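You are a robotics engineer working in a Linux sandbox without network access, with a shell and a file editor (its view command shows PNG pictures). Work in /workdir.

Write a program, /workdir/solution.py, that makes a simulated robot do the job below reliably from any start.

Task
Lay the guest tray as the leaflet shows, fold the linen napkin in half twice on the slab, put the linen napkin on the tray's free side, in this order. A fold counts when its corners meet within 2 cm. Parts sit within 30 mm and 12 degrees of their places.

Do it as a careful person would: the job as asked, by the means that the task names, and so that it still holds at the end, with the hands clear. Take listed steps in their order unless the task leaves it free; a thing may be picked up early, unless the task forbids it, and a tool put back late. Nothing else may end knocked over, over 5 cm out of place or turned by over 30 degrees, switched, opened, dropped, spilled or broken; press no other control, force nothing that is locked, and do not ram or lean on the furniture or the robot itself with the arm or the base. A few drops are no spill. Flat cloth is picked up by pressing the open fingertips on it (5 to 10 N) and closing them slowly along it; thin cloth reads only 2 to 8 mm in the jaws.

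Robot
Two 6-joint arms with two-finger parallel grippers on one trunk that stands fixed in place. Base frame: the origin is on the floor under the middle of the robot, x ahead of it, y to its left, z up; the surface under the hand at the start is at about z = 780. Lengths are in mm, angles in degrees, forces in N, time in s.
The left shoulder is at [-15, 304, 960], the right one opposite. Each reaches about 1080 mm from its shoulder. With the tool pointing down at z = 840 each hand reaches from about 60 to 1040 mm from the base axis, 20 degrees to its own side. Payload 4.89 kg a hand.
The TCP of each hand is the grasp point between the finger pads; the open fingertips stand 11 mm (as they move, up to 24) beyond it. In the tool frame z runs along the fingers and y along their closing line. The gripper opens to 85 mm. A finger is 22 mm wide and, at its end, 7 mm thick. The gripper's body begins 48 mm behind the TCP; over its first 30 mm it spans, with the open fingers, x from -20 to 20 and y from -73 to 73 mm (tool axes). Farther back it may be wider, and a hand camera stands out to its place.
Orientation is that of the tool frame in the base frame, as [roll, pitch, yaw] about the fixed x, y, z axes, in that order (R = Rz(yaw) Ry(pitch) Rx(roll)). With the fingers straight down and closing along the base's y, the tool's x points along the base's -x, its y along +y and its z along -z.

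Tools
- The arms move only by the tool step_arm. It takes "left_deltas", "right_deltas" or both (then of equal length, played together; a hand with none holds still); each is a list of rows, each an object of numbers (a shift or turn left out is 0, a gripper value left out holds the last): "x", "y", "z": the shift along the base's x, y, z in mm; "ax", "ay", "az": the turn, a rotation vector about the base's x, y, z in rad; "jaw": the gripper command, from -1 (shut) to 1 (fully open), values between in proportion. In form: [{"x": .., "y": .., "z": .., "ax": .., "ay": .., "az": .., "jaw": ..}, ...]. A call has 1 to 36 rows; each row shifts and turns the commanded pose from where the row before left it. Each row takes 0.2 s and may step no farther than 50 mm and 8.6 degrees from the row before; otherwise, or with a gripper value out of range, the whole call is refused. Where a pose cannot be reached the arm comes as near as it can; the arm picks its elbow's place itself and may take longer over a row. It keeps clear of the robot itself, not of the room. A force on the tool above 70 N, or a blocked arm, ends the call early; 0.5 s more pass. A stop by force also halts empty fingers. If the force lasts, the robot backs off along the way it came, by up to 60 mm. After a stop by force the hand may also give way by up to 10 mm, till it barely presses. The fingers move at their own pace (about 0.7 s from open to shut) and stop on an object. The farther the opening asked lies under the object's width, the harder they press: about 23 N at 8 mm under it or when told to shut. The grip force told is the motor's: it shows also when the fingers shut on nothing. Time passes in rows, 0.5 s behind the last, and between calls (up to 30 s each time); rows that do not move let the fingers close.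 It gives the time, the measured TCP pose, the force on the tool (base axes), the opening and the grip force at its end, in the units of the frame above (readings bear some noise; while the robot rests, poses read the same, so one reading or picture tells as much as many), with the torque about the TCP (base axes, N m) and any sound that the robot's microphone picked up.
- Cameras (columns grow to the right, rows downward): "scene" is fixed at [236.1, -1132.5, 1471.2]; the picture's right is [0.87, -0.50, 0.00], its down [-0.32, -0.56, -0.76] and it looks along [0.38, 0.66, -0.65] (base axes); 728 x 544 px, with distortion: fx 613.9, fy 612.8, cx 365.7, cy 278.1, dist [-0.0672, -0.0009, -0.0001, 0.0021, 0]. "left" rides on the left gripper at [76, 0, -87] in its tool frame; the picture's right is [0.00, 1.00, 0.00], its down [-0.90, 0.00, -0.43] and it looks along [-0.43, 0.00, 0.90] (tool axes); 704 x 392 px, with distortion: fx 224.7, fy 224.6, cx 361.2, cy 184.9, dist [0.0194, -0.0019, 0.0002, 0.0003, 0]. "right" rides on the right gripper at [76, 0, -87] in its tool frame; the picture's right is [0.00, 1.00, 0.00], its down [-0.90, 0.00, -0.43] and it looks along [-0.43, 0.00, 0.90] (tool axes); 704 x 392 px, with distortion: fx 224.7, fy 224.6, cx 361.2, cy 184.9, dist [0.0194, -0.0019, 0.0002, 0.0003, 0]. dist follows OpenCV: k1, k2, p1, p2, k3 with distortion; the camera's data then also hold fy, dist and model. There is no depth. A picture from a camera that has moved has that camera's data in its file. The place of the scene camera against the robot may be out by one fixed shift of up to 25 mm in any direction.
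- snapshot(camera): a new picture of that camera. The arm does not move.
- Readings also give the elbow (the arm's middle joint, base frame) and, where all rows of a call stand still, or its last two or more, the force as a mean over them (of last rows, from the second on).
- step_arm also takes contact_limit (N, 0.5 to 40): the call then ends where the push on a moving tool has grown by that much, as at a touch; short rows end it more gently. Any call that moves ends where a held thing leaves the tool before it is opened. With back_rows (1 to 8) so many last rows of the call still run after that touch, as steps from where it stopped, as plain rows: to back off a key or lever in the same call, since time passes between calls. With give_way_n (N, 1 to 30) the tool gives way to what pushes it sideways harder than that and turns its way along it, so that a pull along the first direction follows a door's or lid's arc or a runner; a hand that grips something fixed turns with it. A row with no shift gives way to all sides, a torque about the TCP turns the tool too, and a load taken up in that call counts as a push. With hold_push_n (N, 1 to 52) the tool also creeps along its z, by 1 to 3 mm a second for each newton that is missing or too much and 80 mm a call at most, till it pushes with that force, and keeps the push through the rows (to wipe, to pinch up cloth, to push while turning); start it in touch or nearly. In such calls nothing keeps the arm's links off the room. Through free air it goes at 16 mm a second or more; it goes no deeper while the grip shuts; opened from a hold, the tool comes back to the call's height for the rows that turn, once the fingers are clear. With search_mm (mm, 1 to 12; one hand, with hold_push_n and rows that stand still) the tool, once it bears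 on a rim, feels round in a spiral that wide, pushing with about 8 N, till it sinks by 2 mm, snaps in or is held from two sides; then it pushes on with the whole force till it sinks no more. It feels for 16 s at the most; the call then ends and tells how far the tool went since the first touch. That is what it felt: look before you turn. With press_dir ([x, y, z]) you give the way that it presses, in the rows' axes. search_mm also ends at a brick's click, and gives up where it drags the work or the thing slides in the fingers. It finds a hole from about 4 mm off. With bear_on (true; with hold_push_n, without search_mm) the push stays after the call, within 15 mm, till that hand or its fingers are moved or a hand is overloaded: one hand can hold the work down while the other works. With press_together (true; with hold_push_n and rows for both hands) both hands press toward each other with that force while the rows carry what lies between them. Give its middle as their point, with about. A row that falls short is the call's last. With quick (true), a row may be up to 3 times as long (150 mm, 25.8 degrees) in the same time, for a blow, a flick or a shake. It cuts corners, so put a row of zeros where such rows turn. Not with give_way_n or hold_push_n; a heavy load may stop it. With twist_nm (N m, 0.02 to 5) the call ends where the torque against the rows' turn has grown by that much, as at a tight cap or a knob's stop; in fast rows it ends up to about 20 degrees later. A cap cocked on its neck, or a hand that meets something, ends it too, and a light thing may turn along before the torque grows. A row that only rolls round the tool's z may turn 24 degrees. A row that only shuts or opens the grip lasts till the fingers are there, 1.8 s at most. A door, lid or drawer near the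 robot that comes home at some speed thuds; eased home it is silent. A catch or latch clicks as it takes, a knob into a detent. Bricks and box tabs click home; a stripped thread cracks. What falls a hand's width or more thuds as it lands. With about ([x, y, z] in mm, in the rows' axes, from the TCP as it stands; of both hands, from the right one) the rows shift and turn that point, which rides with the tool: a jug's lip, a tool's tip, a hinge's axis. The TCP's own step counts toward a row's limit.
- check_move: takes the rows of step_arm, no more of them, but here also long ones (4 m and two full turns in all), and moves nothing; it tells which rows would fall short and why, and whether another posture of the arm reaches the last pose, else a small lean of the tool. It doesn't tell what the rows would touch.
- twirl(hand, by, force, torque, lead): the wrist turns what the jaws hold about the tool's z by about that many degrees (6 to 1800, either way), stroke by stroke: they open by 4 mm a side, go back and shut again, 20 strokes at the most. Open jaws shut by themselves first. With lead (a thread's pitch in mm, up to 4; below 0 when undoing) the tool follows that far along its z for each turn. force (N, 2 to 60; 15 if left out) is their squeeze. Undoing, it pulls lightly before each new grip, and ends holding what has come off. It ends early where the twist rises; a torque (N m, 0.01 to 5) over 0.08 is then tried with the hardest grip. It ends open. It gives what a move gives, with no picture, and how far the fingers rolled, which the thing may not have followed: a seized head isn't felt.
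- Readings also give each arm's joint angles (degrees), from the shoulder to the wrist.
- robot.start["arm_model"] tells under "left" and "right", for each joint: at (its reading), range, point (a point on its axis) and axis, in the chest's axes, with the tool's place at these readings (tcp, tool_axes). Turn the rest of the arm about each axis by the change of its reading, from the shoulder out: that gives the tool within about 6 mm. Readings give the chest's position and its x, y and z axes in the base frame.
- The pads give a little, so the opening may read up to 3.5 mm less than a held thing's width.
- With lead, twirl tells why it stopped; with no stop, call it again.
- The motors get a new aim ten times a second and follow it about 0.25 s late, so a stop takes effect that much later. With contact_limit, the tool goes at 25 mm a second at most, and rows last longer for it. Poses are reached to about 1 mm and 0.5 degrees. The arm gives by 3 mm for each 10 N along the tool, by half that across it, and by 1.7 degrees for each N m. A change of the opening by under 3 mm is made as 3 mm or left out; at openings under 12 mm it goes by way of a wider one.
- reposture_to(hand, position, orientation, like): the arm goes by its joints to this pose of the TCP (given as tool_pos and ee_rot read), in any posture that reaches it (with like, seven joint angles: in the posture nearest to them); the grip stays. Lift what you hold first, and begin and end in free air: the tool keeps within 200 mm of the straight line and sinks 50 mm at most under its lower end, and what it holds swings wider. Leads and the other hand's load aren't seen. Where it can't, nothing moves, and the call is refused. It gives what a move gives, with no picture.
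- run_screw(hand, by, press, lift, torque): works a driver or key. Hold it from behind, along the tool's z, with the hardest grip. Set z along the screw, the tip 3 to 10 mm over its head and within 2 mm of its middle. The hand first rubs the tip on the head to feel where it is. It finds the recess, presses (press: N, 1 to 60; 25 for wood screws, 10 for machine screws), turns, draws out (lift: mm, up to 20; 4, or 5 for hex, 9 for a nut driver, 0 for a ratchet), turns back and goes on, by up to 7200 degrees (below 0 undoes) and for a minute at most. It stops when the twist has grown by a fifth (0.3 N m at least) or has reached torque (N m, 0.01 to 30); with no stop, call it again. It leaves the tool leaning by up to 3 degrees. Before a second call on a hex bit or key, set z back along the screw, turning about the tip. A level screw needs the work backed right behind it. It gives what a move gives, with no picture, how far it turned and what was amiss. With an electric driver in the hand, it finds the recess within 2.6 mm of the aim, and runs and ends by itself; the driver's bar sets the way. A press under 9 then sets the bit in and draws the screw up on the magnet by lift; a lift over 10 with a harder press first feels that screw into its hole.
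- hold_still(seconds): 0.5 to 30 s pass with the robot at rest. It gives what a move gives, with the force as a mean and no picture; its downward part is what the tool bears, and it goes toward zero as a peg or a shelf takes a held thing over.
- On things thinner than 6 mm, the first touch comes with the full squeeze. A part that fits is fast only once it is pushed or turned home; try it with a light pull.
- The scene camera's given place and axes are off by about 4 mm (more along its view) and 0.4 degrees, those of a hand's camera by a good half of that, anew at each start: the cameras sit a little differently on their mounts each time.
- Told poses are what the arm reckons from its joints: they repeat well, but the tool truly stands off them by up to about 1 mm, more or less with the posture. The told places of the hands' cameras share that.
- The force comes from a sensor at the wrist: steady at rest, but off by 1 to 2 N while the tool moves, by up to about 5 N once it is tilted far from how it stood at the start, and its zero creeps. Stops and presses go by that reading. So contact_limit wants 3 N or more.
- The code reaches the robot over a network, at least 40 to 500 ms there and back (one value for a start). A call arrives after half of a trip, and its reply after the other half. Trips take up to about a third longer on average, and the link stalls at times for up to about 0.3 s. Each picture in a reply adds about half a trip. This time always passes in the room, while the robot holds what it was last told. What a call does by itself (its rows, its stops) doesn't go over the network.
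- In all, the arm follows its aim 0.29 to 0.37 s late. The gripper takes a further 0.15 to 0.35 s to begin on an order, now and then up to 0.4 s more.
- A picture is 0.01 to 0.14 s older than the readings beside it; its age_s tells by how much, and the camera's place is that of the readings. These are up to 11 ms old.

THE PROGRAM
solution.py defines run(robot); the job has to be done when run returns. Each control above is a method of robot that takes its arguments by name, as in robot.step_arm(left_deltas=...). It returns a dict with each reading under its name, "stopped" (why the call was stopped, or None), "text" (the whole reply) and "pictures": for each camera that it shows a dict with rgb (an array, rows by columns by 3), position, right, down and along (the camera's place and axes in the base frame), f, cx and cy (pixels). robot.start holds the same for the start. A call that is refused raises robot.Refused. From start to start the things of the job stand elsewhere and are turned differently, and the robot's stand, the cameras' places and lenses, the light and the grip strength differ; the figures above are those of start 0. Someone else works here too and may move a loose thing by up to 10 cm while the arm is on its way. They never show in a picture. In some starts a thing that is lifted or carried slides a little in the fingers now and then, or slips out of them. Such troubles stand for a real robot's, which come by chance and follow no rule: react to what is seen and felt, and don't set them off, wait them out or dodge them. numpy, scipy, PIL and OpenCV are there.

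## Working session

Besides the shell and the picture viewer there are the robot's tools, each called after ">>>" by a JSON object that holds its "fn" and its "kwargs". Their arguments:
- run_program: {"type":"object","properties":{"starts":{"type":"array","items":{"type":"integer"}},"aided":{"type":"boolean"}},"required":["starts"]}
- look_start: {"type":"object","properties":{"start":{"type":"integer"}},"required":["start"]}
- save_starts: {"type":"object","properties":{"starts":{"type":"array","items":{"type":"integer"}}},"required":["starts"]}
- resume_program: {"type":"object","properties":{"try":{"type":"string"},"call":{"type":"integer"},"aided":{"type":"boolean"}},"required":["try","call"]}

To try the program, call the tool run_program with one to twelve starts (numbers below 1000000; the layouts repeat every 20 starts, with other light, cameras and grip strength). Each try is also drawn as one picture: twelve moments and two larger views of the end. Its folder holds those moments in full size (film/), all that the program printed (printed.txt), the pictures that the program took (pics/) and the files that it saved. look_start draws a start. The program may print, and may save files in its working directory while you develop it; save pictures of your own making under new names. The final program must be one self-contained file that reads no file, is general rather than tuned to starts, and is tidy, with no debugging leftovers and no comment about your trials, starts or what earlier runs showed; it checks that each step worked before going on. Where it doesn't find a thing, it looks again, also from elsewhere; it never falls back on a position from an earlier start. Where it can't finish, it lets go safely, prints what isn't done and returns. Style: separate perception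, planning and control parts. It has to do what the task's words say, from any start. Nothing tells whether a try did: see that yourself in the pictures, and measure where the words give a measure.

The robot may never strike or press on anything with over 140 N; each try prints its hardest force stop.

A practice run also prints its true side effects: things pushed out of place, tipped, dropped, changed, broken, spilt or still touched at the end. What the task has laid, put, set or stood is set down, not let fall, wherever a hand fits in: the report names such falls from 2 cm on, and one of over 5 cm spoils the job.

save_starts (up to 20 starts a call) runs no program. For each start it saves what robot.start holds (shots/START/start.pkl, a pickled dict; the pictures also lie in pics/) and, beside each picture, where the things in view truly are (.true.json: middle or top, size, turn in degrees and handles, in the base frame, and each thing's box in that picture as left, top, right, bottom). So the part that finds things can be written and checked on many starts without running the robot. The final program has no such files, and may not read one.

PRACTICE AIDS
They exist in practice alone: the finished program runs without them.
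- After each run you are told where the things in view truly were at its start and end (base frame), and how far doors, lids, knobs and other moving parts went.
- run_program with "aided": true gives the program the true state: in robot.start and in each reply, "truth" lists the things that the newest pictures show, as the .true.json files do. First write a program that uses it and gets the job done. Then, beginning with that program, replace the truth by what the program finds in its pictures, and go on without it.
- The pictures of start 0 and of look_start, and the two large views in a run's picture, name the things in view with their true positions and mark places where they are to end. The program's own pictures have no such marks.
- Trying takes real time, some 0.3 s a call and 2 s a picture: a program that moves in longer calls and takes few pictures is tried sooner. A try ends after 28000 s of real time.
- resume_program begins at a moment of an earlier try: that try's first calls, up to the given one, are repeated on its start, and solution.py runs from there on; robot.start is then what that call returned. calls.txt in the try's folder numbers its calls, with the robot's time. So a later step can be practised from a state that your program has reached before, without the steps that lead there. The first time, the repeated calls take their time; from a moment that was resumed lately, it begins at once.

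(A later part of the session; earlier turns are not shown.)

```bash
cd /workdir && cat src/b_perception.py src/c_cloth_view.py
```

```text
# ---------------------------------------------------------------- perception

BRIGHT, RED, BLUE, SEEN = range(4)


class View:
    """A hand camera's picture as log brightness, redness and blueness, without the gripper."""

    def __init__(self, picture, hand_pose, opening, offset=(0, 0, 0)):
        self.picture = picture
        self.position = np.float32(picture["position"] - tool_axes(hand_pose) @ offset)
        self.axes = np.array([picture["right"], picture["down"], picture["along"]], np.float32).T
        r, g, b = cv2.split(np.log(cv2.GaussianBlur(picture["rgb"].astype(np.float32), (0, 0), 0.8) + 5))
        seen = np.ones_like(g)
        tip, half = finger_reach(opening), opening / 2
        finger = [(12, half - 1, tip + 2), (12, half + 10, tip + 2), (12, half - 1, tip - 40),
                  (21, half + 32, tip - 42), (21, 74, -70), (21, half, -60)]
        parts = [[(sx * x, sy * y, z) for x, y, z in finger for sx in (-1, 1)] for sy in (-1, 1)]
        for part in parts + [list(product((-24, 24), (-40, 40), (-46, -70)))]:
            corners = self.pixels(hand_pose[:3] + np.array(part) @ tool_axes(hand_pose).T)
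            cv2.fillConvexPoly(seen, cv2.convexHull(corners.astype(np.int32)), 0)
        self.channels = cv2.merge([g, r - g, b - g, cv2.erode(seen, np.ones((7, 7)))])

    def pixels(self, points):
        p = self.picture
        x, y, depth = np.moveaxis((points.astype(np.float32) - self.position) @ self.axes, -1, 0)
        x, y = (np.where(depth > 1, np.clip(a / np.maximum(depth, 1), -2.5, 2.5), 2.5) for a in (x, y))
        k1, k2, p1, p2, k3 = map(float, p["dist"])
        r2 = x * x + y * y
        scale = 1 + r2 * (k1 + r2 * (k2 + r2 * k3))
        column = p["f"] * (x * scale + 2 * p1 * x * y + p2 * (r2 + 2 * x * x)) + p["cx"]
        row = p["fy"] * (y * scale + p1 * (r2 + 2 * y * y) + 2 * p2 * x * y) + p["cy"]
        return np.stack([column, row], -1).astype(np.float32)

    def colours(self, points):
        """The channels where a (rows, columns, 3) array of points shows."""
        return cv2.remap(self.channels, self.pixels(points), None, cv2.INTER_LINEAR)


def ramp(value, low, high):
    return np.clip((value - low) / (high - low), 0, 1)


def is_white(c):
    return ramp(c[..., BRIGHT], 3.8, 4.4) * ramp(c[..., RED], 0.3, 0.15) * ramp(c[..., RED], -0.14, -0.06)


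def is_grey(c):
    return ramp(c[..., RED], 0.4, 0.15)


def is_red(c):
    return ramp(c[..., RED], 0.3, 0.55) * ramp(c[..., BRIGHT] + c[..., RED], 4.2, 4.7)


def is_yellow(c):
    return ramp(c[..., BLUE], -0.45, -0.75) * ramp(c[..., RED], 0.45, 0.3) * ramp(c[..., BRIGHT], 4.0, 4.5)


@dataclass
class Outline:
    """Edge points of an object in its own frame, and how its edge looks."""
    points: np.ndarray
    normals: np.ndarray
    contrast: tuple
    likeness: object
    turns: tuple = (0,)
    side: float = 0.0
    blur: float = 5.0
    either_way: bool = False


def closed_edge(corners, count):
    """Evenly spaced points and outward normals of an anticlockwise polygon in space."""
    corners = np.array(list(corners) + [corners[0]], float)
    along = np.r_[0, np.cumsum(length(np.diff(corners, axis=0)))]
    marks = (np.arange(count) + 0.5) * along[-1] / count
    points = np.stack([np.interp(marks, along, corners[:, i]) for i in range(3)], -1)
    run = np.diff(corners, axis=0)[np.searchsorted(along, marks) - 1]
    normals = np.cross(run, np.cross(corners[:-1], corners[1:]).sum(0))
    return points, normals / length(normals)[:, None]


def round_edge(radius, z, count=40):
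    return closed_edge(at_height(np.asarray(radius)[..., None] * towards(np.arange(72) * 5.0), z), count)


def mirrored_edge(quarter, z, count):
    half = list(quarter) + [(-u, v) for u, v in quarter[::-1]]
    return closed_edge(at_height(half + [(-u, -v) for u, v in half], z), count)


def jug_edges():
    """The outside of the creamer's rim, and its inside along the spout."""
    spout = 8.0 * np.clip(1 - abs(wrap(np.arange(72) * 5.0)) / 45, 0, 1) ** 1.5
    outer, out = round_edge(23.5 + spout, 65, 32)
    inner, into = round_edge(18.5 + 0.9 * spout, 65, 40)
    front = inner[:, 0] > 0
    return np.vstack([outer, inner[front]]), np.vstack([out, -into[front]])


CAKE_EDGE = mirrored_edge([(20, 15), (18, 17)], 21, 36)
OUTLINES = {
    "tray": Outline(*mirrored_edge([(216, 95), (186, 135), (170, 151.5)], 22, 80), (-0.8, -4, 0), is_grey,
                    turns=range(-114, -65, 6), blur=18),
    "leaflet": Outline(*closed_edge([(-210, 0, 0), (210, 0, 0), (210, 141, 265), (-210, 141, 265)], 60),
                       (1.5, -2, 0), is_white, turns=range(-114, -65, 6), blur=18),
    "cup": Outline(*round_edge(45.0, 63), (1.5, -1, 0), is_white, blur=6),
    "creamer": Outline(*jug_edges(), (1.5, 0, 0), is_white, turns=range(0, 360, 24), blur=3),
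    "saucer": Outline(*round_edge(75.0, 20), (0, -5, 0), is_grey, blur=8),
    "laid saucer": Outline(*round_edge(75.0, 20), (3, 0, 0), is_grey, either_way=True),
    "tea cake": Outline(*CAKE_EDGE, (0.8, 0, -1.6), is_yellow, turns=range(-180, 0, 15), side=17),
    "rice cake": Outline(*CAKE_EDGE, (1.2, 1.8, 0), is_red, turns=range(-180, 0, 15), side=17),
}


def outline_of(kind, foot):
    return OUTLINES["laid saucer" if kind == "saucer" and foot > SLAB else kind]


def placed(outline, places, foot):
    """The outline's points and normals at each place (x, y, turn)."""
    c, s = towards(places[:, 2]).T
    spin = np.stack([c, s, 0 * c, -s, c, 0 * c, 0 * c, 0 * c, 1 + 0 * c], -1).reshape(-1, 3, 3)
    return outline.points @ spin + at_height(places, foot)[:, None], outline.normals @ spin


def edge_steps(views, outline, points, normals, offset):
    """The contrast across each edge point in the steepest view that shows it, and if one does."""
    steps, steepest = np.zeros((2, *points.shape[:2]))
    for view in views:
        sight = view.position - points
        reach = np.maximum(offset, 1.5 * length(sight) / view.picture["f"])[..., None] * normals
        edge = points - outline.side * ((sight * normals).sum(-1) > 0)[..., None] * UP
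        inner, outer = view.colours(edge - reach), view.colours(edge + reach)
        step = (inner - outer)[..., :3] @ np.float32(outline.contrast)
        step = abs(step) if outline.either_way else step
        likeness = np.maximum(outline.likeness(inner), outline.likeness(view.colours(edge - 2 * reach)))
        steep = sight[..., 2] / length(sight) * (inner[..., SEEN] * outer[..., SEEN] > 0.99)
        steps = np.where(steep > steepest, np.minimum(step, step * likeness), steps)
        steepest = np.maximum(steepest, steep)
    return steps, steepest > 0


def outline_scores(views, outline, places, foot, offset):
    """How well the views show the outline at each place, from -1 to 1."""
    steps, seen = edge_steps(views, outline, *placed(outline, places, foot), offset)
    return np.tanh(steps).sum(1) / np.maximum(seen.sum(1), 0.75 * len(outline.points))


def grid(*axes):
    return np.stack(np.meshgrid(*axes, indexing="ij"), -1).reshape(-1, len(axes))


def refine(views, thing):
    """The thing moved to where its outline fits best nearby; its score is the share of edge found."""
    outline = outline_of(thing.kind, thing.foot)
    place, size = np.r_[thing.xy, thing.turn], length(outline.points[:, :2]).max()
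    turning, ticks = len(outline.turns) > 1, np.arange(-2, 3)
    for offset in outline.blur * np.array([1, 1, 0.7, 0.45]):
        turns = ticks * np.degrees(0.8 * offset / size) if turning else [0]
        places = place + grid(ticks * 0.5 * offset, ticks * 0.5 * offset, turns)
        place = places[outline_scores(views, outline, places, thing.foot, offset).argmax()]
    pixel = min(length(view.position - at_height(place, thing.foot)) / view.picture["f"] for view in views)
    shifts = np.linspace(-1, 1, 21)[:, None] * np.clip(0.8 * outline.blur, 3 * pixel, 5 * pixel)
    for _ in range(3):
        points, normals = placed(outline, place[None], thing.foot)
        steps, seen = edge_steps(views, outline, points + shifts[..., None] * normals, normals, 0.0)
        peaks = np.clip(steps - 0.6 * steps.max(0), 1e-9, None)
        misses, clear = (peaks * shifts).sum(0) / peaks.sum(0), ramp(steps.max(0), 0.1, 0.45)
        (u, v), (nx, ny) = (points[0, :, :2] - place[:2]).T, normals[0, :, :2].T
        effects = np.stack([nx, ny, turning * (u * ny - v * nx) / size, np.ones_like(nx)], -1)
        change = np.zeros(4)
        for _ in range(6):
            weights = clear / (1 + ((misses - effects @ change) / pixel) ** 2)
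            change = np.linalg.solve((effects.T * weights) @ effects + np.diag([0.05, 0.05, 0.02, 1.0]),
                                     (effects.T * weights) @ misses)
        place = place + [change[0], change[1], np.degrees(change[2] / size)]
    score = weights.sum() / max(seen.all(0).sum(), 0.75 * len(weights))
    return replace(thing, xy=place[:2], turn=place[2], score=score)


def find(views, kind, middle, extent, foot=SLAB, allowed=None):
    """Places within the extent round the middle where the views show such a thing, best first."""
    outline = outline_of(kind, foot)
    size = length(outline.points[:, :2]).min()
    xy = middle + grid(*(np.arange(-e, e + 1, outline.blur) for e in np.broadcast_to(extent, 2)))
    xy = xy if allowed is None else xy[allowed(xy)]
    if size < 100 and len(xy):
        probes = at_height(xy[:, None] + outline.points[::4, :2] * 0.85, foot + outline.points[::4, 2])
        parts = np.array_split(probes, len(xy) // 20000 + 1)
        xy = xy[np.any([np.concatenate([outline.likeness(view.colours(part)).mean(1) > 0.45 for part in parts])
                        for view in views], 0)]
    places = np.array([(*p, turn) for p in xy for turn in outline.turns])
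    if not len(places):
        return []
    scores = np.concatenate([outline_scores(views, outline, part, foot, outline.blur)
                             for part in np.array_split(places, len(places) // 8000 + 1)])
    found = []
    while len(found) < 4 and scores.max() > 0.2:
        best = places[scores.argmax()]
        found.append(refine(views, Thing(kind, best[:2], best[2], foot)))
        scores[length(places[:, :2] - best[:2]) < size + 15] = -1
    return sorted(found, key=lambda thing: -thing.score)


def handle_turn(view, cup):
    """The direction of a cup's handle, and how clearly it shows."""
    turns = np.arange(0, 360, 1.5)
    out, across = towards(turns)[:, None], at_height(towards(turns + 90), 0.0)[:, None]
    radii, heights = np.array([[56, 60, 63, 66, 68], [52, 51, 48, 45, 42]])
    spine = at_height(cup.xy + out * radii[:, None], cup.foot + heights)
    middle = view.colours(spine)
    sides = [view.colours(spine + sign * width * across)[..., BRIGHT] for sign in (-1, 1) for width in (8, 11)]
    scores = (is_white(middle) * middle[..., SEEN] * np.tanh(middle[..., BRIGHT] - sides).mean(0)).mean(1)
    near = wrap(turns - turns[scores.argmax()])
    weights = np.clip(scores - 0.7 * scores.max(), 1e-9, None) * (abs(near) < 15)
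    return turns[scores.argmax()] + np.average(near, weights=weights), scores.max()


CORNER_SIGNS = np.array([(1, 1), (-1, 1), (-1, -1), (1, -1)])


def top_view(view, middle, half, z, cell=2.0):
    """The view's channels on a level square (rows along x, columns along y), and its points."""
    ticks = np.arange(-half, half + 1, cell)
    xy = middle + grid(ticks, ticks).reshape(len(ticks), len(ticks), 2)
    return view.colours(at_height(xy, z)), xy


@dataclass
class Tip:
    """A pointed place on the napkin's border, with its angle and the direction that halves it."""
    xy: np.ndarray
    angle: float
    inward: float
    index: int


@dataclass
class Silhouette:
    """The napkin from above: its anticlockwise border, its area and its centre."""
    border: np.ndarray
    area: float
    centre: np.ndarray
    whole: bool

    def points(self):
        """Every point of the border, taken as a tip."""
        before, after = (bearing((np.roll(self.border, shift, 0) - self.border).T) for shift in (24, -24))
        angles = (before - after) % 360
        return [Tip(xy, angles[i], after[i] + angles[i] / 2, i) for i, xy in enumerate(self.border)]

    def tips(self, bluntest=140):
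        """The points at which the border is sharpest."""
        points = self.points()
        order = np.argsort(np.argsort([point.angle for point in points]))
        sharpest = order == np.min([np.roll(order, shift) for shift in range(-24, 25)], 0)
        return [point for point in points if sharpest[point.index] and point.angle < bluntest]

    def bulge(self, first, second):
        """How far the border between two tips strays from their chord, the straighter way round."""
        strays = abs((self.border - first.xy) @ towards(bearing(second.xy - first.xy) + 90))
        low, high = sorted((first.index, second.index))
        return min(strays[low:high + 1].max(), np.r_[strays[high:], strays[:low + 1]].max())

    def rectangle(self):
        """The rectangle along the middles of its sides, as a thing with its two half lengths."""
        _, _, turn = cv2.minAreaRect(self.border.astype(np.float32))
        box = Thing("napkin", self.centre, turn)
        for _ in range(3):
            local = box.local(self.border)
            half = abs(local).max(0)
            ends, slopes = np.zeros((2, 2, 2))
            for axis, (k, sign) in product((0, 1), enumerate((-1, 1))):
                side = local[(sign * local[:, axis] > 0) & (abs(local[:, 1 - axis]) < 0.7 * half[1 - axis])]
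                slopes[axis, k], ends[axis, k] = np.polyfit(side[:, 1 - axis], side[:, axis], 1)
            lean = np.average(slopes.mean(1) * [-1, 1], weights=half[::-1] ** 2)
            box = replace(box, xy=box.point(*ends.mean(1)), turn=box.turn + np.degrees(np.arctan(lean)))
        half = np.diff(ends)[:, 0] / 2
        return (box, half) if half[0] > half[1] else (replace(box, turn=box.turn + 90), half[::-1])

    def gaps(self, points):
        """How far each point lies outside of the border."""
        border = self.border.astype(np.float32)
        return np.array([-cv2.pointPolygonTest(border, tuple(map(float, xy)), True) for xy in points])

    def bluntness(self, corner):
        """How wide the last 7 mm of cloth toward a corner are: a tucked tip leaves a broad end."""
        local = Thing("napkin", corner, bearing(corner - self.centre)).local(self.border)
        return np.ptp(local[local[:, 0] > local[:, 0].max() - 7, 1])

    def overhangs(self, along):
        """How far the cloth near each corner stands out over the two sides that lie across a direction."""
        box, half = self.rectangle()
        if abs(wrap(box.turn - along, 180)) > 45:
            box, half = replace(box, turn=box.turn + 90), half[::-1]
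        local = replace(box, turn=along + wrap(box.turn - along, 180)).local(self.border)
        return np.array([np.max((local * signs - half)[length(local * signs - half) < 22, 0], initial=-22)
                         for signs in CORNER_SIGNS])


def grown(mask, size):
    return cv2.dilate(mask.astype(np.uint8), np.ones((size, size))) > 0


def napkin_silhouette(view, middle, half, foot=SLAB, allowed=None):
    """The main pale green patch round the middle that lies on the red slab or on the tray."""
    colours, xy = top_view(view, middle, half, foot + 2, 1.5)
    seen = colours[..., SEEN] > 0.99
    allowed = seen if allowed is None else seen & allowed(xy)
    red, blue = cv2.GaussianBlur(colours[..., RED], (0, 0), 1.2), colours[..., BLUE]
    green = allowed & (red < 0.04) & (colours[..., BRIGHT] > 4.3) & (red + blue < -0.2) & (blue < -0.08)
    _, labels, stats, _ = cv2.connectedComponentsWithStats(cv2.erode(green.astype(np.uint8), np.ones((5, 5))))
    cores = [labels == i for i in range(1, len(stats)) if stats[i, cv2.CC_STAT_AREA] > 600]
    cores = [core for core in cores if foot > SLAB or (red[grown(core, 41) & ~grown(core, 21)] > 0.2).mean() > 0.35]
    if not cores:
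        return None
    core = max(cores, key=lambda core: np.sum(0.05 - red[core]))
    level = np.median(colours[core, BRIGHT])
    ground = np.median(colours[allowed & grown(core, 61) & ~core, BRIGHT])
    lit = ramp(colours[..., BRIGHT], min(ground, level - 0.8), level)
    cloth = allowed & (red < np.median(red[core]) - 0.02 + 0.25 * lit) & (lit > (0.0 if foot == SLAB else 0.55)) & (blue < -0.06)
    cloth = cv2.morphologyEx(cloth.astype(np.uint8), cv2.MORPH_OPEN, cv2.getStructuringElement(cv2.MORPH_CROSS, (3, 3)))
    cloth = cv2.morphologyEx(cloth, cv2.MORPH_CLOSE, np.ones((5, 5)))
    _, labels = cv2.connectedComponents(cloth)
    patch = (labels == np.bincount(labels[core]).argmax()).astype(np.uint8)
    contour = max(cv2.findContours(patch, cv2.RETR_EXTERNAL, cv2.CHAIN_APPROX_NONE)[0], key=len)[:, 0]
    border = xy[contour[:, 1], contour[:, 0]]
    if cv2.contourArea(border.astype(np.float32), oriented=True) < 0:
        border = border[::-1]
    moments = cv2.moments(border.astype(np.float32))
    visible = cv2.erode(seen.astype(np.uint8), np.ones((7, 7)), borderValue=0)
    whole = bool(visible[contour[:, 1], contour[:, 0]].all())
    if moments["m00"] < (9000 if whole else 2000):
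        return None
    return Silhouette(border, moments["m00"], np.array([moments["m10"], moments["m01"]]) / moments["m00"], whole)
```

```bash
cd /workdir && cat src/e_cloth_plan.py; cat dev/variants.py dev/exp.py dev/wrap.py
```

```text
# ---------------------------------------------------------------- planning: the napkin

NAPKIN = 275.0
# The openings from which the jaws gather one ply and two.
BITE, WIDE_BITE = 40.0, 68.0
# The folded napkin is taken by a pleat: the opening that gathers it, and how far it is behind the spine.
PLEAT, PLEAT_INSET = 61.0, 26.0
# The pleat's way along the tray: place, height, and the lean that keeps its ridge in line with the trailing edge.
TOW = ((-300, 18, 5), (-260, 37, 13), (-200, 37, 13), (-150, 33, 6), (-100, 26, -2), (-60, 18, -4), (-43, 14, 0))


def bench_of(tray):
    """The middle of the slab's stretch left of the tray, which both hands reach."""
    return np.array([max(tray.xy[0] + 35, 545), tray.xy[1] + 460])


def corners_of(box, half):
    return np.array([box.point(*(half * signs)) for signs in CORNER_SIGNS])


@dataclass
class Drape:
    """Pinch cloth, lift it, turn it and lay it down, so that it trails behind the hands.

    grips holds each hand's (x, y, yaw). The cloth lies toward `tail` from them and hangs down by
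    `hang`. It is laid by moving toward `heading`, dragged by `drag`, until the hands are at `end`,
    `rest` above the slab. The fingers lean toward each other by `splay`, and back by the two
    `pitches`, at the beginning and at the end of the laying.
    """
    grips: dict
    tail: float
    end: np.ndarray
    heading: float
    hang: float
    drag: float
    height: float = 40
    rest: float = 24
    pitches: tuple = (0, 0)
    splay: float = 0
    slack: float = 0
    bite: float = BITE

    @property
    def middle(self):
        return np.mean([grip[:2] for grip in self.grips.values()], 0)

    @property
    def span(self):
        return sum(length(grip[:2] - self.middle) for grip in self.grips.values())

    @property
    def laid_centre(self):
        return self.end - self.hang / 2 * towards(self.heading)

    def poses(self, xy, z, turned, stretch=0.0, pitch=0.0, opening=0.0):
        turn = turned * wrap(self.heading + 180 - self.tail)
        frame, poses = Thing("napkin", xy, turn), {}
        for hand, (x, y, yaw) in self.grips.items():
            offset = (x, y) - self.middle
            point = frame.point(*(offset + stretch / 2 * offset / max(length(offset), 1)))
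            lean = self.splay * (xy - point) / max(length(offset), 1) - pitch * towards(self.heading)
            ridge = towards(yaw + turn)
            free = np.outer(ridge, ridge) if opening else np.eye(2)
            poses[hand] = within_reach(
                hand, lambda more: tip_pose(point, z, yaw + turn, free @ (lean + more), opening), point)
        return poses

    def hover(self, z):
        return self.poses(self.middle, z, 0, opening=self.bite)

    def slackening(self):
        """The hands' shifts that leave enough cloth between them for their inner fingers to gather."""
        return {hand: self.slack * (self.middle - grip[:2]) / max(self.span, 1) for hand, grip in self.grips.items()}

    def lifting(self, stretch=0.0):
        top = SLAB + self.hang + self.height
        start = self.end - (self.hang + self.drag + 20) * towards(self.heading)
        return [self.poses(self.middle, SLAB + 60, 0, stretch)] + [
            self.poses(self.middle + (start - self.middle) * share, top, share, stretch, share * self.pitches[0])
            for share in (0, 0.33, 0.67, 1)]

    def laying(self, stretch=0.0):
        heights = self.hang * np.array([1, 0.92, 0.62, 0.25, 0])
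        backs = heights + self.drag * np.array([1, 0.7, 0.25, 0.1, 0]) - [0, 0, 12, 12, 0]
        pitches = np.interp((0, 0.1, 0.5, 0.9, 1), (0, 1), self.pitches)
        return [self.poses(self.end - back * towards(self.heading), SLAB + z, 1, stretch, pitch)
                for back, z, pitch in zip(backs, heights + [12, 0, 0, 0, self.rest], pitches)]

    def merit(self, things):
        """The least room on the way, up to what is ample, and that less a little for turning and leaning."""
        first = self.hover(SLAB + 5)
        slackened = {hand: shifted(first[hand], at_height(shift, 0.0)) for hand, shift in self.slackening().items()}
        room = min(room_at(first, things, self.bite), room_at(slackened, things, self.bite), 20)
        for poses in self.lifting(-self.slack) + self.laying() if room > 0 else ():
            room = min(room, room_at(poses, things, 0))
        awkward = sum(abs(p[3]) / 60 + length(p[4:]) / 2 for p in first.values())
        askew = abs(wrap(self.heading, 180)) / 10 * (len(first) - 1)
        return room, room - awkward - askew - abs(wrap(self.heading + 180 - self.tail)) / 30


def best_drape(drapes, things, flips=(0, 180)):
    """The best of the drapes, with each hand either way round; None if there is no room for any."""
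    options = []
    for drape in drapes:
        for turns in product(flips, repeat=len(drape.grips)):
            grips = {hand: (x, y, unwound(hand, pose((x, y), SLAB, yaw + turn))[3])
                     for (hand, (x, y, yaw)), turn in zip(drape.grips.items(), turns)}
            room, merit = replace(drape, grips=grips).merit(things)
            if room > 0:
                options.append((merit, replace(drape, grips=grips)))
    return max(options, key=lambda option: option[0])[1] if options else None


def tip_grip(tip):
    """Where a tip of the cloth is pinched, and the yaw that closes the jaws along it."""
    return (*(tip.xy + 30 * towards(tip.inward)), tip.inward + 90)


def plan_hang(seen, tips, bench, things):
    """Lift the cloth by the first tip that a hand can take, or else anywhere, and draw it out on the bench."""
    ends = (((-100, 85), 125), ((-100, -105), -125))
    others = [Tip(xy + share * (seen.centre - xy), 180, bearing(seen.centre - xy), 0)
              for share in (0, 0.4) for xy in seen.border[::len(seen.border) // 12]]
    for tip in tips + others:
        drape = best_drape([Drape({hand: tip_grip(tip)}, tip.inward, bench + end, heading, 345, 25, height=100)
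                            for hand in HANDS for end, heading in ends], things)
        if drape:
            return drape
    raise Failure("the napkin is out of reach")


def two_handed(first, second, tails, centre, hang, drag, headings, **manner):
    """Drapes with the two grips, that leave the middle of what hangs near the centre."""
    return [Drape(dict(zip(hands, (first, second))), tail, centre + (hang / 2 - 15) * towards(heading) + (drag / 4, 0),
                  heading, hang, drag, **manner)
            for hands in (HANDS, HANDS[::-1]) for tail in tails for heading in headings
            if abs(wrap(heading + 180 - tail)) < 100]


def plan_by_tips(first, second, centre, bench, things, over=False):
    """Lift the cloth by two tips and lay it on the bench, with the same face up or turned over."""
    across = bearing(second.xy - first.xy) + 90
    body = (centre - first.xy) @ towards(across)
    tails = [across + turn + 180 * over for turn, sign in ((0, 1), (180, -1)) if sign * body > -20]
    square = replace(second, inward=across + 180 * (abs(wrap(second.inward - across)) > 90))
    for tip, splay in ((second, 0), (second, 14), (square, 14)):
        drape = best_drape(two_handed(tip_grip(first), tip_grip(tip), tails, bench, 238, 45, (0, 180, -25, 25, 155, 205),
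                                      splay=splay, slack=np.clip(length(tip.xy - first.xy) - 200, 0, 30)), things)
        if drape:
            return drape
    return None


def plan_spread(seen, anchor, bench, things, over=False):
    """Lift the cloth by the anchor tip and one that may be the next corner, or else lies on its hem."""
    def span(tip):
        return length(tip.xy - anchor.xy)

    tips = [tip for tip in seen.tips(160) if 130 < span(tip) < NAPKIN + 15]
    hems = [tip for tip in tips if span(tip) > NAPKIN - 50 and tip.angle < 140 and seen.bulge(anchor, tip) < 22]
    corners = [tip for tip in tips if tip.angle < 108]
    shoulders = [tip for tip in tips if seen.bulge(anchor, tip) < 14]
    others = [tip for tip in seen.points()[::12] if 135 < span(tip) < NAPKIN and seen.bulge(anchor, tip) < 24]
    ranked = (sorted(hems, key=lambda tip: max(tip.angle, 85) + seen.bulge(anchor, tip) + 1.5 * abs(span(tip) - 268))
              + sorted(corners, key=lambda tip: tip.angle) + sorted(shoulders, key=span)[::-1]
              + sorted(others, key=lambda tip: 6 * seen.bulge(anchor, tip) - span(tip))[:5])
    return next(filter(None, (plan_by_tips(anchor, tip, seen.centre, bench, things, over) for tip in ranked)), None)


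def plan_turning_over(seen, bench, things):
    """Lift the open cloth by its best two corners and lay it the other way up, which brings tucks on top."""
    corners = corners_of(*seen.rectangle())
    gaps, inwards = np.maximum(seen.gaps(corners), 0), bearing((seen.centre - corners).T)
    tips = [Tip(corner + gap * towards(inward), 90, inward, 0) for corner, gap, inward in zip(corners, gaps, inwards)]
    return next(filter(None, (plan_by_tips(tips[i - 1], tips[i], seen.centre, bench, things, over=True)
                              for i in np.argsort(gaps + np.roll(gaps, 1)))), None)


def plan_stroke(xy, inward, things):
    """The hand, and its pose above the point, that opens its fingertips along a corner's diagonal."""
    drape = best_drape([Drape({hand: (*xy, inward + 90)}, inward, xy + 30 * towards(inward), inward + 180, 20, 0)
                        for hand in HANDS], things)
    return drape.hover(SLAB + 70) if drape else {}


def plan_first_fold(box, half, smooth_side, bench, things):
    """Lift the middle line by its ends and lay both halves down together, the smoother one below."""
    for headings in ((22, 202), (8, 188, 35, 215)):
        drapes = []
        for axis, sign in product((0, 1), (1, -1)):
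            line, below = box.turn + 90 * axis, box.turn + 90 * axis + 90 * sign
            smooth = np.cos(np.radians(below - smooth_side))
            middle = box.xy + smooth * (half[1 - axis] - NAPKIN / 2 + 2) * towards(below)
            grips = [(*(middle + end * (half[axis] - 18) * towards(line)), line) for end in (1, -1)]
            drapes += two_handed(*grips, [below + 180], bench, 116, 150, headings, pitches=(0, 10), rest=7)
        drape = (best_drape([drape for drape in drapes if abs(wrap(drape.tail - smooth_side)) > 120], things)
                 or best_drape(drapes, things))
        if drape:
            return drape
    return None


def plan_second_fold(box, half, tray, things):
    """Lift the strip's middle by its ends, the cameras outward, and lay it in line with the tray's free side."""
    line = wrap(box.turn + 90, 180)
    near, far = (box.xy + end * (half[1] - 18) * towards(line) for end in (-1, 1))
    drapes = [Drape({"right": (*near, line), "left": (*far, line + 180)}, line + 90, tray.point(u, FREE_SIDE[1] + v),
                    tray.turn + askew, 111.5, drag, rest=16, pitches=(30, 30), splay=15, bite=WIDE_BITE)
              for u, v, askew, drag in ((-345, 0, 0, 90), (-320, 0, 0, 70), (-320, 10, 8, 60), (-320, 20, 16, 60),
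                                        (-345, 50, 0, 90), (-345, 100, 0, 90))]
    return next(filter(None, (best_drape([drape], things, flips=(0,)) for drape in drapes)), None)


def plan_tow(square, tray, things):
    """The right hand's low way from a pleat at the spine, over the rim, to the free side; None if it is barred."""
    pleat = square.point(NAPKIN / 4 - PLEAT_INSET, 0)
    grasp = tip_pose(pleat, square.foot + 14, square.turn, opening=PLEAT)
    way = [tip_pose(tray.point(u, FREE_SIDE[1]), SLAB + z, tray.turn, lean * towards(tray.turn), 12)
           for u, z, lean in TOW if u > tray.local(pleat)[0] + 10]
    if room_at({"right": grasp}, things, PLEAT) > 0 and room_along({"right": [grasp] + way}, things, 12) > 0:
        return [grasp] + way
    return None


def plan_slide(square, tray, things):
    """The right hand's poses before and after it slides the napkin home on the tray; None if it is barred."""
    goal = Thing("napkin", tray.point(*FREE_SIDE), tray.turn)
    for point, yaw in product(((0, 0), (35, 0), (-35, 0), (0, -35), (0, 35)), (0, 90)):
        way = [tip_pose(t.point(*point), TRAY_FLOOR + 14, t.turn + yaw, opening=BITE) for t in (square, goal)]
        if min(room_at({"right": p}, things, BITE) for p in way) > 5:
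            return way
    return None
VARIANTS = [dict(ASKEW=False)]
RESUME, SNAP, AT, CAP, VIEWS = None, False, (392., 38.), 1350, False
FAST = False


def _survey(s):
    T = s.arms.readings['truth']; cups = []
    for t in T:
        k = {v: k for k, v in _NAME.items()}.get(t['name']) or ('napkin' if 'napkin' in t['name'] else None)
        if not k or k == 'leaflet': continue
        c, y = np.array(t['centre'][:2]), t.get('yaw', 0)
        if k == 'cup': cups.append(Thing(k, c - 13.5 * towards(y), y))
        else: s.known[k] = Thing(k, c, y - 90 * (k == 'creamer') - 180 * (k == 'tray' and y > 0))
    s.known['cup 1'], s.known['cup 2'] = sorted(cups, key=lambda c: -c.xy[1])
    s.known['surroundings'] = replace(s.tray, kind='surroundings')
    s.find_leaflet()
    for h in HANDS: s.known['saucer'] = s.calibrate(h, s.known['saucer'])
    for k in ('cup 2', 'creamer', 'tea cake', 'rice cake'): LEAFLET.pop(k)
if FAST: Table.survey = _survey


def _resume(robot):
    arms = Arms(robot); table = Table(arms)
    tray = Thing('tray', np.array([437., -347.]), -90)
    table.known = {'tray': tray, 'surroundings': replace(tray, kind='surroundings', xy=tray.xy + (0, 40)), 'leaflet': Thing('leaflet', np.array([778., -259.]), -95)}
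    for n, (uv, t) in dict(LEAFLET).items(): table.known[n] = Thing(n.rstrip(' 12'), tray.point(*uv), -90 + t, 783)
    arms.camera_offsets = {'left': np.array([-1.3, -1.9, 0]), 'right': np.array([3, 1.9, 0])}
    napkin = Napkin(arms, table); napkin.spine = -90
    globals()[RESUME](napkin, *([] if napkin.look(np.array(AT), 330) else []))


_plan_tow = plan_tow
def plan_tow(square, tray, things):
    way = _plan_tow(square, tray, things)
    if way and ASKEW:
        for i in (-3, -2, -1): way[i] = way[i] + np.r_[12, 20, 0, 13, 0, 0] * (i + 4) / 3
        globals()['ASKEW'] = False
    return way


# ================= development wrapper (never in the final file)
import pickle, os, time, traceback
np.set_printoptions(precision=1, suppress=True, linewidth=250)
_log = open('log.txt', 'w', buffering=1); _S = {'n': 0, 'truth': [], 'clock': 0, 'tag': '', 'ev': []}
def L(*a): print(f"[{_S['clock']:.0f}]", *a, file=_log)
def _nap():
    n = [t for t in _S['truth'] if t['name'] == 'linen napkin']
    return np.array(n[0]['own_corners']).round().astype(int).tolist() if n else None
class _Robot:
    def __init__(s, r): s.r = r; s.start = r.start; s.Refused = r.Refused; s.last = r.start
    def _seen(s, r):
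        _S['clock'] = r.get('clock', _S['clock']); _S['truth'] = r.get('truth') or _S['truth']; return r
    def step_arm(s, **k):
        r = s._seen(s.r.step_arm(**k)); s.last = r
        hs = [h for h in HANDS if h + '_deltas' in k]
        _S['ev'].append((_S['clock'], _S['tag'], {h: (r[h + '_tool_pos'], r[h + '_ee_rot'], r[h + '_width']) for h in hs}, _nap()))
        if 'hold_push_n' in k: L('      push', len(k[hs[0] + '_deltas']), [(r[h + '_width'], round(r[h + '_ft_force'][2], 1)) for h in hs])
        if r['stopped'] and 'as was asked' not in r['stopped']: L('STOPPED', r['stopped'][:150])
        for l in r['text'].split('\n'):
            if 'short by' in l or 'sound' in l.lower() or 'microphone' in l: L('TEXT', l[:200])
        return r
    def snapshot(s, camera):
        r = s._seen(s.r.snapshot(camera=camera)); _S['n'] += 1
        pickle.dump((r['pictures'][camera], r.get('truth'), {k: v for k, v in s.last.items() if k.startswith(camera)}), open(f"p{_S['n']:03d}_{camera}_{_S['tag'].replace(' ', '_')}.pkl", 'wb'))
        return r
def _hook(owner, name, before=None, after=None, tag=None):
    f = owner[name] if isinstance(owner, dict) else getattr(owner, name)
    def g(*a, **k):
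        old = _S['tag']
        if tag: _S['tag'] = tag(*a) if callable(tag) else tag
        if before: before(*a, **k)
        try: r = f(*a, **k)
        finally: _S['tag'] = old
        if after: after(r, *a, **k)
        return r
    owner.__setitem__(name, g) if isinstance(owner, dict) else setattr(owner, name, g)
_NAME = {'tray': 'guest tray', 'cup': 'teacup', 'creamer': 'creamer', 'saucer': 'tea saucer', 'tea cake': 'wrapped tea cake', 'rice cake': 'wrapped rice cake', 'leaflet': 'leaflet'}
def _err(f):
    out = []
    for t in _S['truth']:
        if t['name'] != _NAME.get(f.kind): continue
        c = np.array(t['centre'][:2]); y = t['yaw']
        if f.kind == 'cup': c = c - 13.5 * towards(y)
        if f.kind == 'creamer': y -= 90
        if f.kind == 'leaflet': c = c - 96 * towards(y + 90)
        out.append((length(c - f.xy), f"err {f.xy - c} {wrap(f.turn - y, 360 if f.kind in ('cup', 'creamer') else 180):.0f} tilt {t.get('tilt')}"))
    return f'{f.xy} {f.turn:.0f} s{f.score:.2f} ' + (min(out)[1] if out else '')
G = globals()
_hook(Table, 'examine', after=lambda r, s, n, g: L('examine', n, r, _err(s.known[n]) if r else g.xy))
_hook(Table, 'confirm_tray', after=lambda r, s: L('tray', r, _err(s.tray)), tag='tray')
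_hook(Table, 'find_leaflet', after=lambda r, s: L('leaflet', _err(s.known['leaflet']) if 'leaflet' in s.known else None), tag='leaflet')
_hook(Table, 'search', before=lambda s, n, *a: L('search', n), tag='search')
_hook(G, 'refine', after=lambda r, v, t: L('  pre', _err(r), 'moved', length(r.xy - t.xy).round(1)) if _S['tag'].startswith('carry') else None)
_hook(Table, 'calibrate', after=lambda r, s, h, t: L('calibrated', h, s.arms.camera_offsets[h], _err(r)))
_hook(G, 'plan_carry', after=lambda r, *a: L('  plan', r[0], r[1][0], r[1][-1], len(r[1])))
_hook(G, 'carry_part', before=lambda a, t, n: L('carry', n), tag=lambda a, t, n: 'carry ' + n)
_hook(G, 'lay_part', tag=lambda a, t, n: n, after=lambda r, a, t, n: L('LAID', n, t.tray.local(t.known[n].xy), round(wrap(t.known[n].turn - t.tray.turn))))
_hook(G, 'transit', after=lambda r, *a: L('  transit room', round(r[1]), {h: p[-1] for h, p in r[0].items()}) if r[1] < 4 else None)
def _moved(r, s, paths, *a, **k):
    e = max(length(s.pose(h)[:3] - p[-1][:3]) for h, p in paths.items())
    if 'contact_limit' in k: L('    guarded', r, [(s.pose(h)[:3] - p[-1][:3]).round(1).tolist() for h, p in paths.items()], [s.opening(h) for h in paths])
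    elif e > 3: L('    off', round(e, 1), r, {h: (s.pose(h) - p[-1]).round(1).tolist() for h, p in paths.items()})
_hook(Arms, 'move', after=_moved)
_hook(Arms, 'pinch', after=lambda r, s, hs, *a: L('  pinch', [s.opening(h) for h in hs], _nap()))
_hook(Arms, 'bite', after=lambda r, s, hs, *a: L('    bite', [s.opening(h) for h in hs], _nap()))
_hook(Arms, 'raise_ridge', after=lambda r, s, hs, *a: L('    bite', [s.opening(h) for h in hs], _nap()))
_hook(Napkin, 'carry', after=lambda r, s, d, **k: L('  laid', r, [s.arms.opening(h) for h in d.grips], _nap(), 'W', _worst()))
def _worst():
    C = np.array(_nap() or [[0, 0, 0]], float); return length(C[:, None] - C).max().round()
def _drape(s, d, *a, **k):
    L('DRAPE', _S['tag'], {h: np.array(g).round().tolist() for h, g in d.grips.items()}, 'tail', round(d.tail), 'end', d.end, 'head', round(d.heading), 'hang', round(d.hang), 'room', np.array(d.merit(s.things)))
    _S['ev'].append((_S['clock'], 'DRAPE', _S['n'], _S['tag'], d.__dict__.copy()))
_hook(Napkin, 'carry', before=_drape)
_hook(Napkin, 'stroke', before=lambda s, c, n, o: L('  stroke', c, round(n), o))
class _Late(Failure): pass
def _cap(s, d):
    if _S['clock'] > CAP: raise _Late('dev time cap')
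_hook(Napkin, 'lay_out', before=_cap)
def _looked(r, s, *a, **k):
    try: b, h = r.rectangle(); x = f'rect {b.xy} {b.turn:.1f} {2 * h} gaps {r.gaps(corners_of(b, h))}'
    except Exception: x = ''
    L('  seen', _S['n'], f'area {r.area / 275 ** 2:.2f}', r.whole, x, _nap())
_hook(Napkin, 'look', after=_looked)
for _n in ('spread', 'iron', 'fold_once', 'fold_again', 'serve'): _hook(Napkin, _n, tag=_n, after=lambda r, s, n=_n: L('DONE', n, r, f'sb{s.setbacks}', _nap(), 'W', _worst()))
_hook(Napkin, 'tow', before=lambda s, *a: _S.update(f2=1), after=lambda r, s, *a: L('  towed', _nap(), 'W', _worst(), _top()))
_hook(Silhouette, 'overhangs', after=lambda r, s, a: L('    over', round(a), r, s.whole))
_hook(Napkin, 'curled_corners', after=lambda r, s, l: L('  curls', [c.round().tolist() for c in r], _nap()))
_hook(Napkin, 'is_doubled', after=lambda r, s: L('  doubled') if r else None)
_hook(Arms, 'tighten', before=lambda s, hs: L('    forces', [(s.opening(h), s.readings[h + '_grip_force']) for h in hs]))
_hook(Napkin, 'is_square', after=lambda r, s: L('  square', r, [round(f, 1) for c, f in s.blunt_corners(-99)]))
_hook(Napkin, 'slide', after=lambda r, s, *a: L('  slid', _nap(), 'W', _worst()))
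def _top(): return [(t['top_z'] - 780, [c[2] - 780 for c in t['corners']]) for t in _S['truth'] if t['name'] == 'linen napkin']
def _snap(arms, name, hands=HANDS):
    if _S['tag'] not in ('fold_again', 'serve') or not _S.get('f2'): return
    L('      >', name, [(arms.opening(h), arms.readings[h + '_grip_force']) for h in HANDS], _nap(), 'W', _worst(), 'top', _top())
    _S['k'] = _S.get('k', 0) + 1
    for h in hands if SNAP else ():
        cv2.imwrite(f"s{_S['k']:02d}_{h}_{name}.jpg", arms.robot.r.snapshot(camera=h)['pictures'][h]['rgb'][:, :, ::-1])
_hook(Napkin, 'carry', before=lambda s, d, **k: _S.update(f2=_S['tag'] == 'fold_again'))
_hook(Arms, 'grip', before=lambda s, hs, w: _snap(s, f'pre{w:.0f}', hs if 4 < w < 5 else ()), after=lambda r, s, hs, w: _snap(s, f'grip{w:.0f}', hs if w < 5 and _S['tag'] == 'fold_again' else ()))
_hook(Drape, 'laying', before=lambda d, *a: _snap(_S['arms'], 'hang') if _S.get('carry') else None)
_hook(Arms, 'gather', after=lambda r, s, *a: _S.update(carry=1, arms=s))
_hook(Napkin, 'carry', after=lambda *a, **k: _S.update(carry=0))
_run = run
def run(robot):
    start = os.path.basename(os.getcwd())
    for i in range(1000):
        try: os.close(os.open(f'/workdir/tmp/v/{i}', os.O_CREAT | os.O_EXCL)); break
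        except (FileExistsError): pass
        except OSError: i = 0; break
    v = VARIANTS[i % len(VARIANTS)]; G.update(v); L('variant', i, {k: str(x).replace(' ', '').replace(',', '_').strip('()') for k, x in v.items()}, start)
    try: (_resume if RESUME else _run)(_Robot(robot))
    except Exception: L(traceback.format_exc()); print('crash', traceback.format_exc()[-300:])
    pickle.dump(_S['ev'], open('events.pkl', 'wb')); L('END cpu', round(time.process_time()))
```

```bash
cd /workdir && for d in runs/074_* runs/077_* runs/078_*; do grep -E "> grip(4|9|3) |> hang|DONE fold_again|forces" $d/log.txt 2>/dev/null | awk -v d=$d 'BEGIN{f=0} /grip4/{f=1} f{print} /DONE fold_again/{f=0}' | sed -E 's/\[\[.*\]\]//; s/top.*//' | tr -s ' ' | tr '\n' ' ' | sed -E 's/(DONE fold_again [A-Za-z]+ sb[0-9]+ W [0-9.]+)/\1\n/g' | sed -E "s|^|${d##*start} |; s/\[[0-9]+\] //g" ; done | cut -c1-260
```

```text
100 > grip4 [(3.6, 4.4), (4.4, 5.0)] W 221.0  > hang [(3.1, 3.8), (3.6, 2.0)] W 53.0  DONE fold_again False W 58.0 101 > grip4 [(4.1, 4.7), (4.3, 3.8)] W 213.0  > hang [(3.6, 4.6), (4.1, 3.2)] W 35.0  DONE fold_again True W 66.0 102 > grip4 [(4.6, 5.0), (5.7, 
108  109 > grip4 [(4.4, 15.0), (3.6, 13.9)] W 206.0  > hang [(4.0, 13.1), (3.2, 12.6)] W 23.0  DONE fold_again True sb1 W 11.0
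109  > grip4 [(61.2, 0.0), (5.6, 10.1)] W 11.0  110 > grip4 [(5.7, 10.5), (3.3, 10.4)] W 218.0  DONE fold_again False sb1 W 170.0
110  111 > grip4 [(5.5, 9.8), (3.7, 8.8)] W 214.0  > hang [(4.4, 5.1), (3.2, 7.6)] W 129.0  DONE fold_again True sb2 W 16.0
111  > grip4 [(61.2, 0.1), (5.3, 7.3)] W 13.0  112 > grip4 [(5.5, 6.8), (3.9, 7.4)] W 218.0  > hang [(3.5, 0.1), (3.9, 6.8)] W 34.0  DONE fold_again False sb0 W 38.0
112  113 > grip4 [(4.1, 7.0), (4.4, 9.1)] W 212.0  > hang [(4.1, 6.5), (4.1, 7.6)] W 33.0  DONE fold_again True sb1 W 16.0
113  115 > grip4 [(4.8, 2.3), (4.8, 2.9)] W 217.0  > hang [(4.8, 1.9), (4.8, 2.4)] W 16.0  DONE fold_again True sb0 W 7.0
115  > grip4 [(60.7, 0.0), (6.7, 6.6)] W 6.0  116 > grip4 [(4.4, 3.7), (3.6, 9.3)] W 211.0  > hang [(3.9, 2.3), (3.6, 9.2)] W 22.0  DONE fold_again True sb0 W 8.0
116  117 > grip4 [(3.5, 12.2), (5.9, 10.1)] W 215.0  > hang [(3.5, 11.7), (4.9, 4.0)] W 15.0  DONE fold_again True sb0 W 14.0
117  119 > grip4 [(4.0, 8.3), (4.0, 4.4)] W 220.0  > hang [(4.0, 7.7), (3.2, 2.7)] W 36.0  DONE fold_again False sb0 W 35.0
119  > grip4 [(4.0, 6.0), (4.7, 2.1)] W 217.0  > hang [(4.0, 6.2), (4.7, 2.0)] W 18.0  DONE fold_again True sb1 W 21.0
119  120 > grip4 [(4.0, 15.9), (4.3, 12.5)] W 218.0  forces [(3.6, 9.9), (4.0, 15.2)] forces [(3.6, 9.2), (4.0, 15.0)] > hang [(4.0, 15.0), (3.6, 9.2)] W 23.0  DONE fold_again True sb0 W 11.0
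120  > grip4 [(61.2, 0.1), (4.0, 15.4)] W 11.0  121 > grip4 [(4.8, 2.9), (4.8, 3.0)] W 215.0  forces [(4.8, 3.0), (4.3, 2.0)] forces [(4.8, 2.7), (4.3, 1.2)] > hang [(4.3, 1.2), (4.8, 2.7)] W 13.0  DONE fold_again True sb0 W 16.0
121  > grip4 [(61.2, 0.1), (4.8, 8.3)] W 16.0  forces [(1.9, 33.5)] forces [(1.9, 34.0)] forces [(1.9, 33.3), (1.9, 33.8)] forces [(1.6, 33.5), (1.9, 33.3)] forces [(2.4, 4.7), (1.6, 33.1)] forces [(2.4, 4.1), (1.6, 34.1)] forces [(1.6, 34.0), (1.6, 33.3)] for
122  > grip4 [(3.9, 9.1), (9.8, 23.7)] W 214.0  forces [(9.8, 23.4), (3.9, 9.9)] forces [(9.8, 22.9), (3.9, 9.5)] > hang [(3.9, 9.5), (9.8, 22.9)] W 28.0  DONE fold_again True sb3 W 17.0
122  123 > grip4 [(4.0, 8.1), (4.5, 9.1)] W 221.0  forces [(4.0, 8.1), (4.0, 8.1)] forces [(4.0, 8.2), (4.0, 7.8)] > hang [(4.0, 7.8), (4.0, 8.2)] W 29.0  DONE fold_again True sb0 W 10.0
123  124 > grip4 [(6.0, 11.3), (3.9, 7.6)] W 224.0  forces [(3.9, 7.1), (3.7, 1.7)] forces [(3.9, 6.8), (3.7, 0.8)] > hang [(3.7, 0.8), (3.9, 6.8)] W 22.0  DONE fold_again False sb0 W 19.0
124  127 > grip4 [(3.2, 10.6), (3.5, 11.2)] W 214.0  forces [(3.5, 11.3), (3.2, 10.1)] forces [(3.5, 10.8), (3.2, 10.5)] > hang [(3.2, 10.5), (3.5, 10.8)] W 34.0  DONE fold_again False sb0 W 34.0
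127  > grip4 [(4.5, 12.6), (3.8, 11.1)] W 210.0  forces [(3.5, 10.5), (3.5, 8.3)] forces [(3.5, 10.2), (3.5, 8.8)] > hang [(3.5, 8.8), (3.5, 10.2)] W 20.0  DONE fold_again False sb1 W 20.0
127  128 > grip4 [(4.0, 6.4), (6.0, 5.8)] W 215.0  forces [(4.8, 2.0), (4.0, 6.8)] forces [(4.4, 2.0), (4.0, 6.7)] > hang [(4.0, 6.7), (4.4, 2.0)] W 20.0  DONE fold_again True sb1 W 10.0
128  > grip4 [(61.2, 0.1), (6.0, 6.2)] W 12.0  forces [(1.6, 24.5)] forces [(1.6, 24.7)] forces [(2.4, 24.8), (2.0, 24.9)] forces [(2.4, 25.2), (2.0, 24.5)] forces [(2.4, 3.7), (2.0, 25.1)] forces [(2.4, 4.6), (2.0, 25.1)] forces [(2.4, 4.0), (2.4, 3.9)] force
128  > grip4 [(3.2, 14.9), (5.2, 4.1)] W 210.0  forces [(3.2, 2.1), (4.8, 2.2)] forces [(3.2, 1.3), (4.8, 2.4)] > hang [(4.8, 2.4), (3.2, 1.3)] W 30.0  DONE fold_again False sb3 W 25.0
128  129 > grip4 [(5.3, 3.9), (4.0, 8.3)] W 217.0  forces [(4.0, 9.2), (4.7, 2.1)] forces [(4.0, 7.9), (4.7, 1.9)] > hang [(4.7, 1.9), (4.0, 7.9)] W 25.0  DONE fold_again True sb0 W 6.0
129  > grip4 [(61.1, 0.1), (6.8, 8.8)] W 6.0  130 > grip4 [(5.1, 5.5), (4.4, 6.4)] W 208.0  forces [(4.4, 6.0), (3.6, 2.8)] forces [(4.0, 5.5), (3.6, 2.6)] > hang [(3.6, 2.6), (4.0, 5.5)] W 28.0  DONE fold_again False sb0 W 16.0
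130  > grip4 [(13.7, 0.1), (3.6, 8.2)] W 219.0  > grip9 [(8.7, 0.1), (3.6, 7.8)] W 217.0  > grip3 [(4.4, 6.6), (3.6, 7.8)] W 216.0  forces [(3.6, 7.8), (4.0, 6.5)] forces [(3.6, 7.7), (4.0, 6.2)] > hang [(4.0, 6.2), (3.6, 7.7)] W 45.0  DONE fold_again True sb2
130  > grip4 [(60.8, 0.1), (13.7, 0.0)] W 52.0  131 > grip4 [(3.2, 8.5), (3.8, 8.6)] W 202.0  forces [(3.8, 7.8), (3.2, 8.6)] forces [(3.8, 7.9), (3.2, 8.6)] > hang [(3.2, 8.6), (3.8, 7.9)] W 29.0  DONE fold_again False sb3 W 28.0
131  
```

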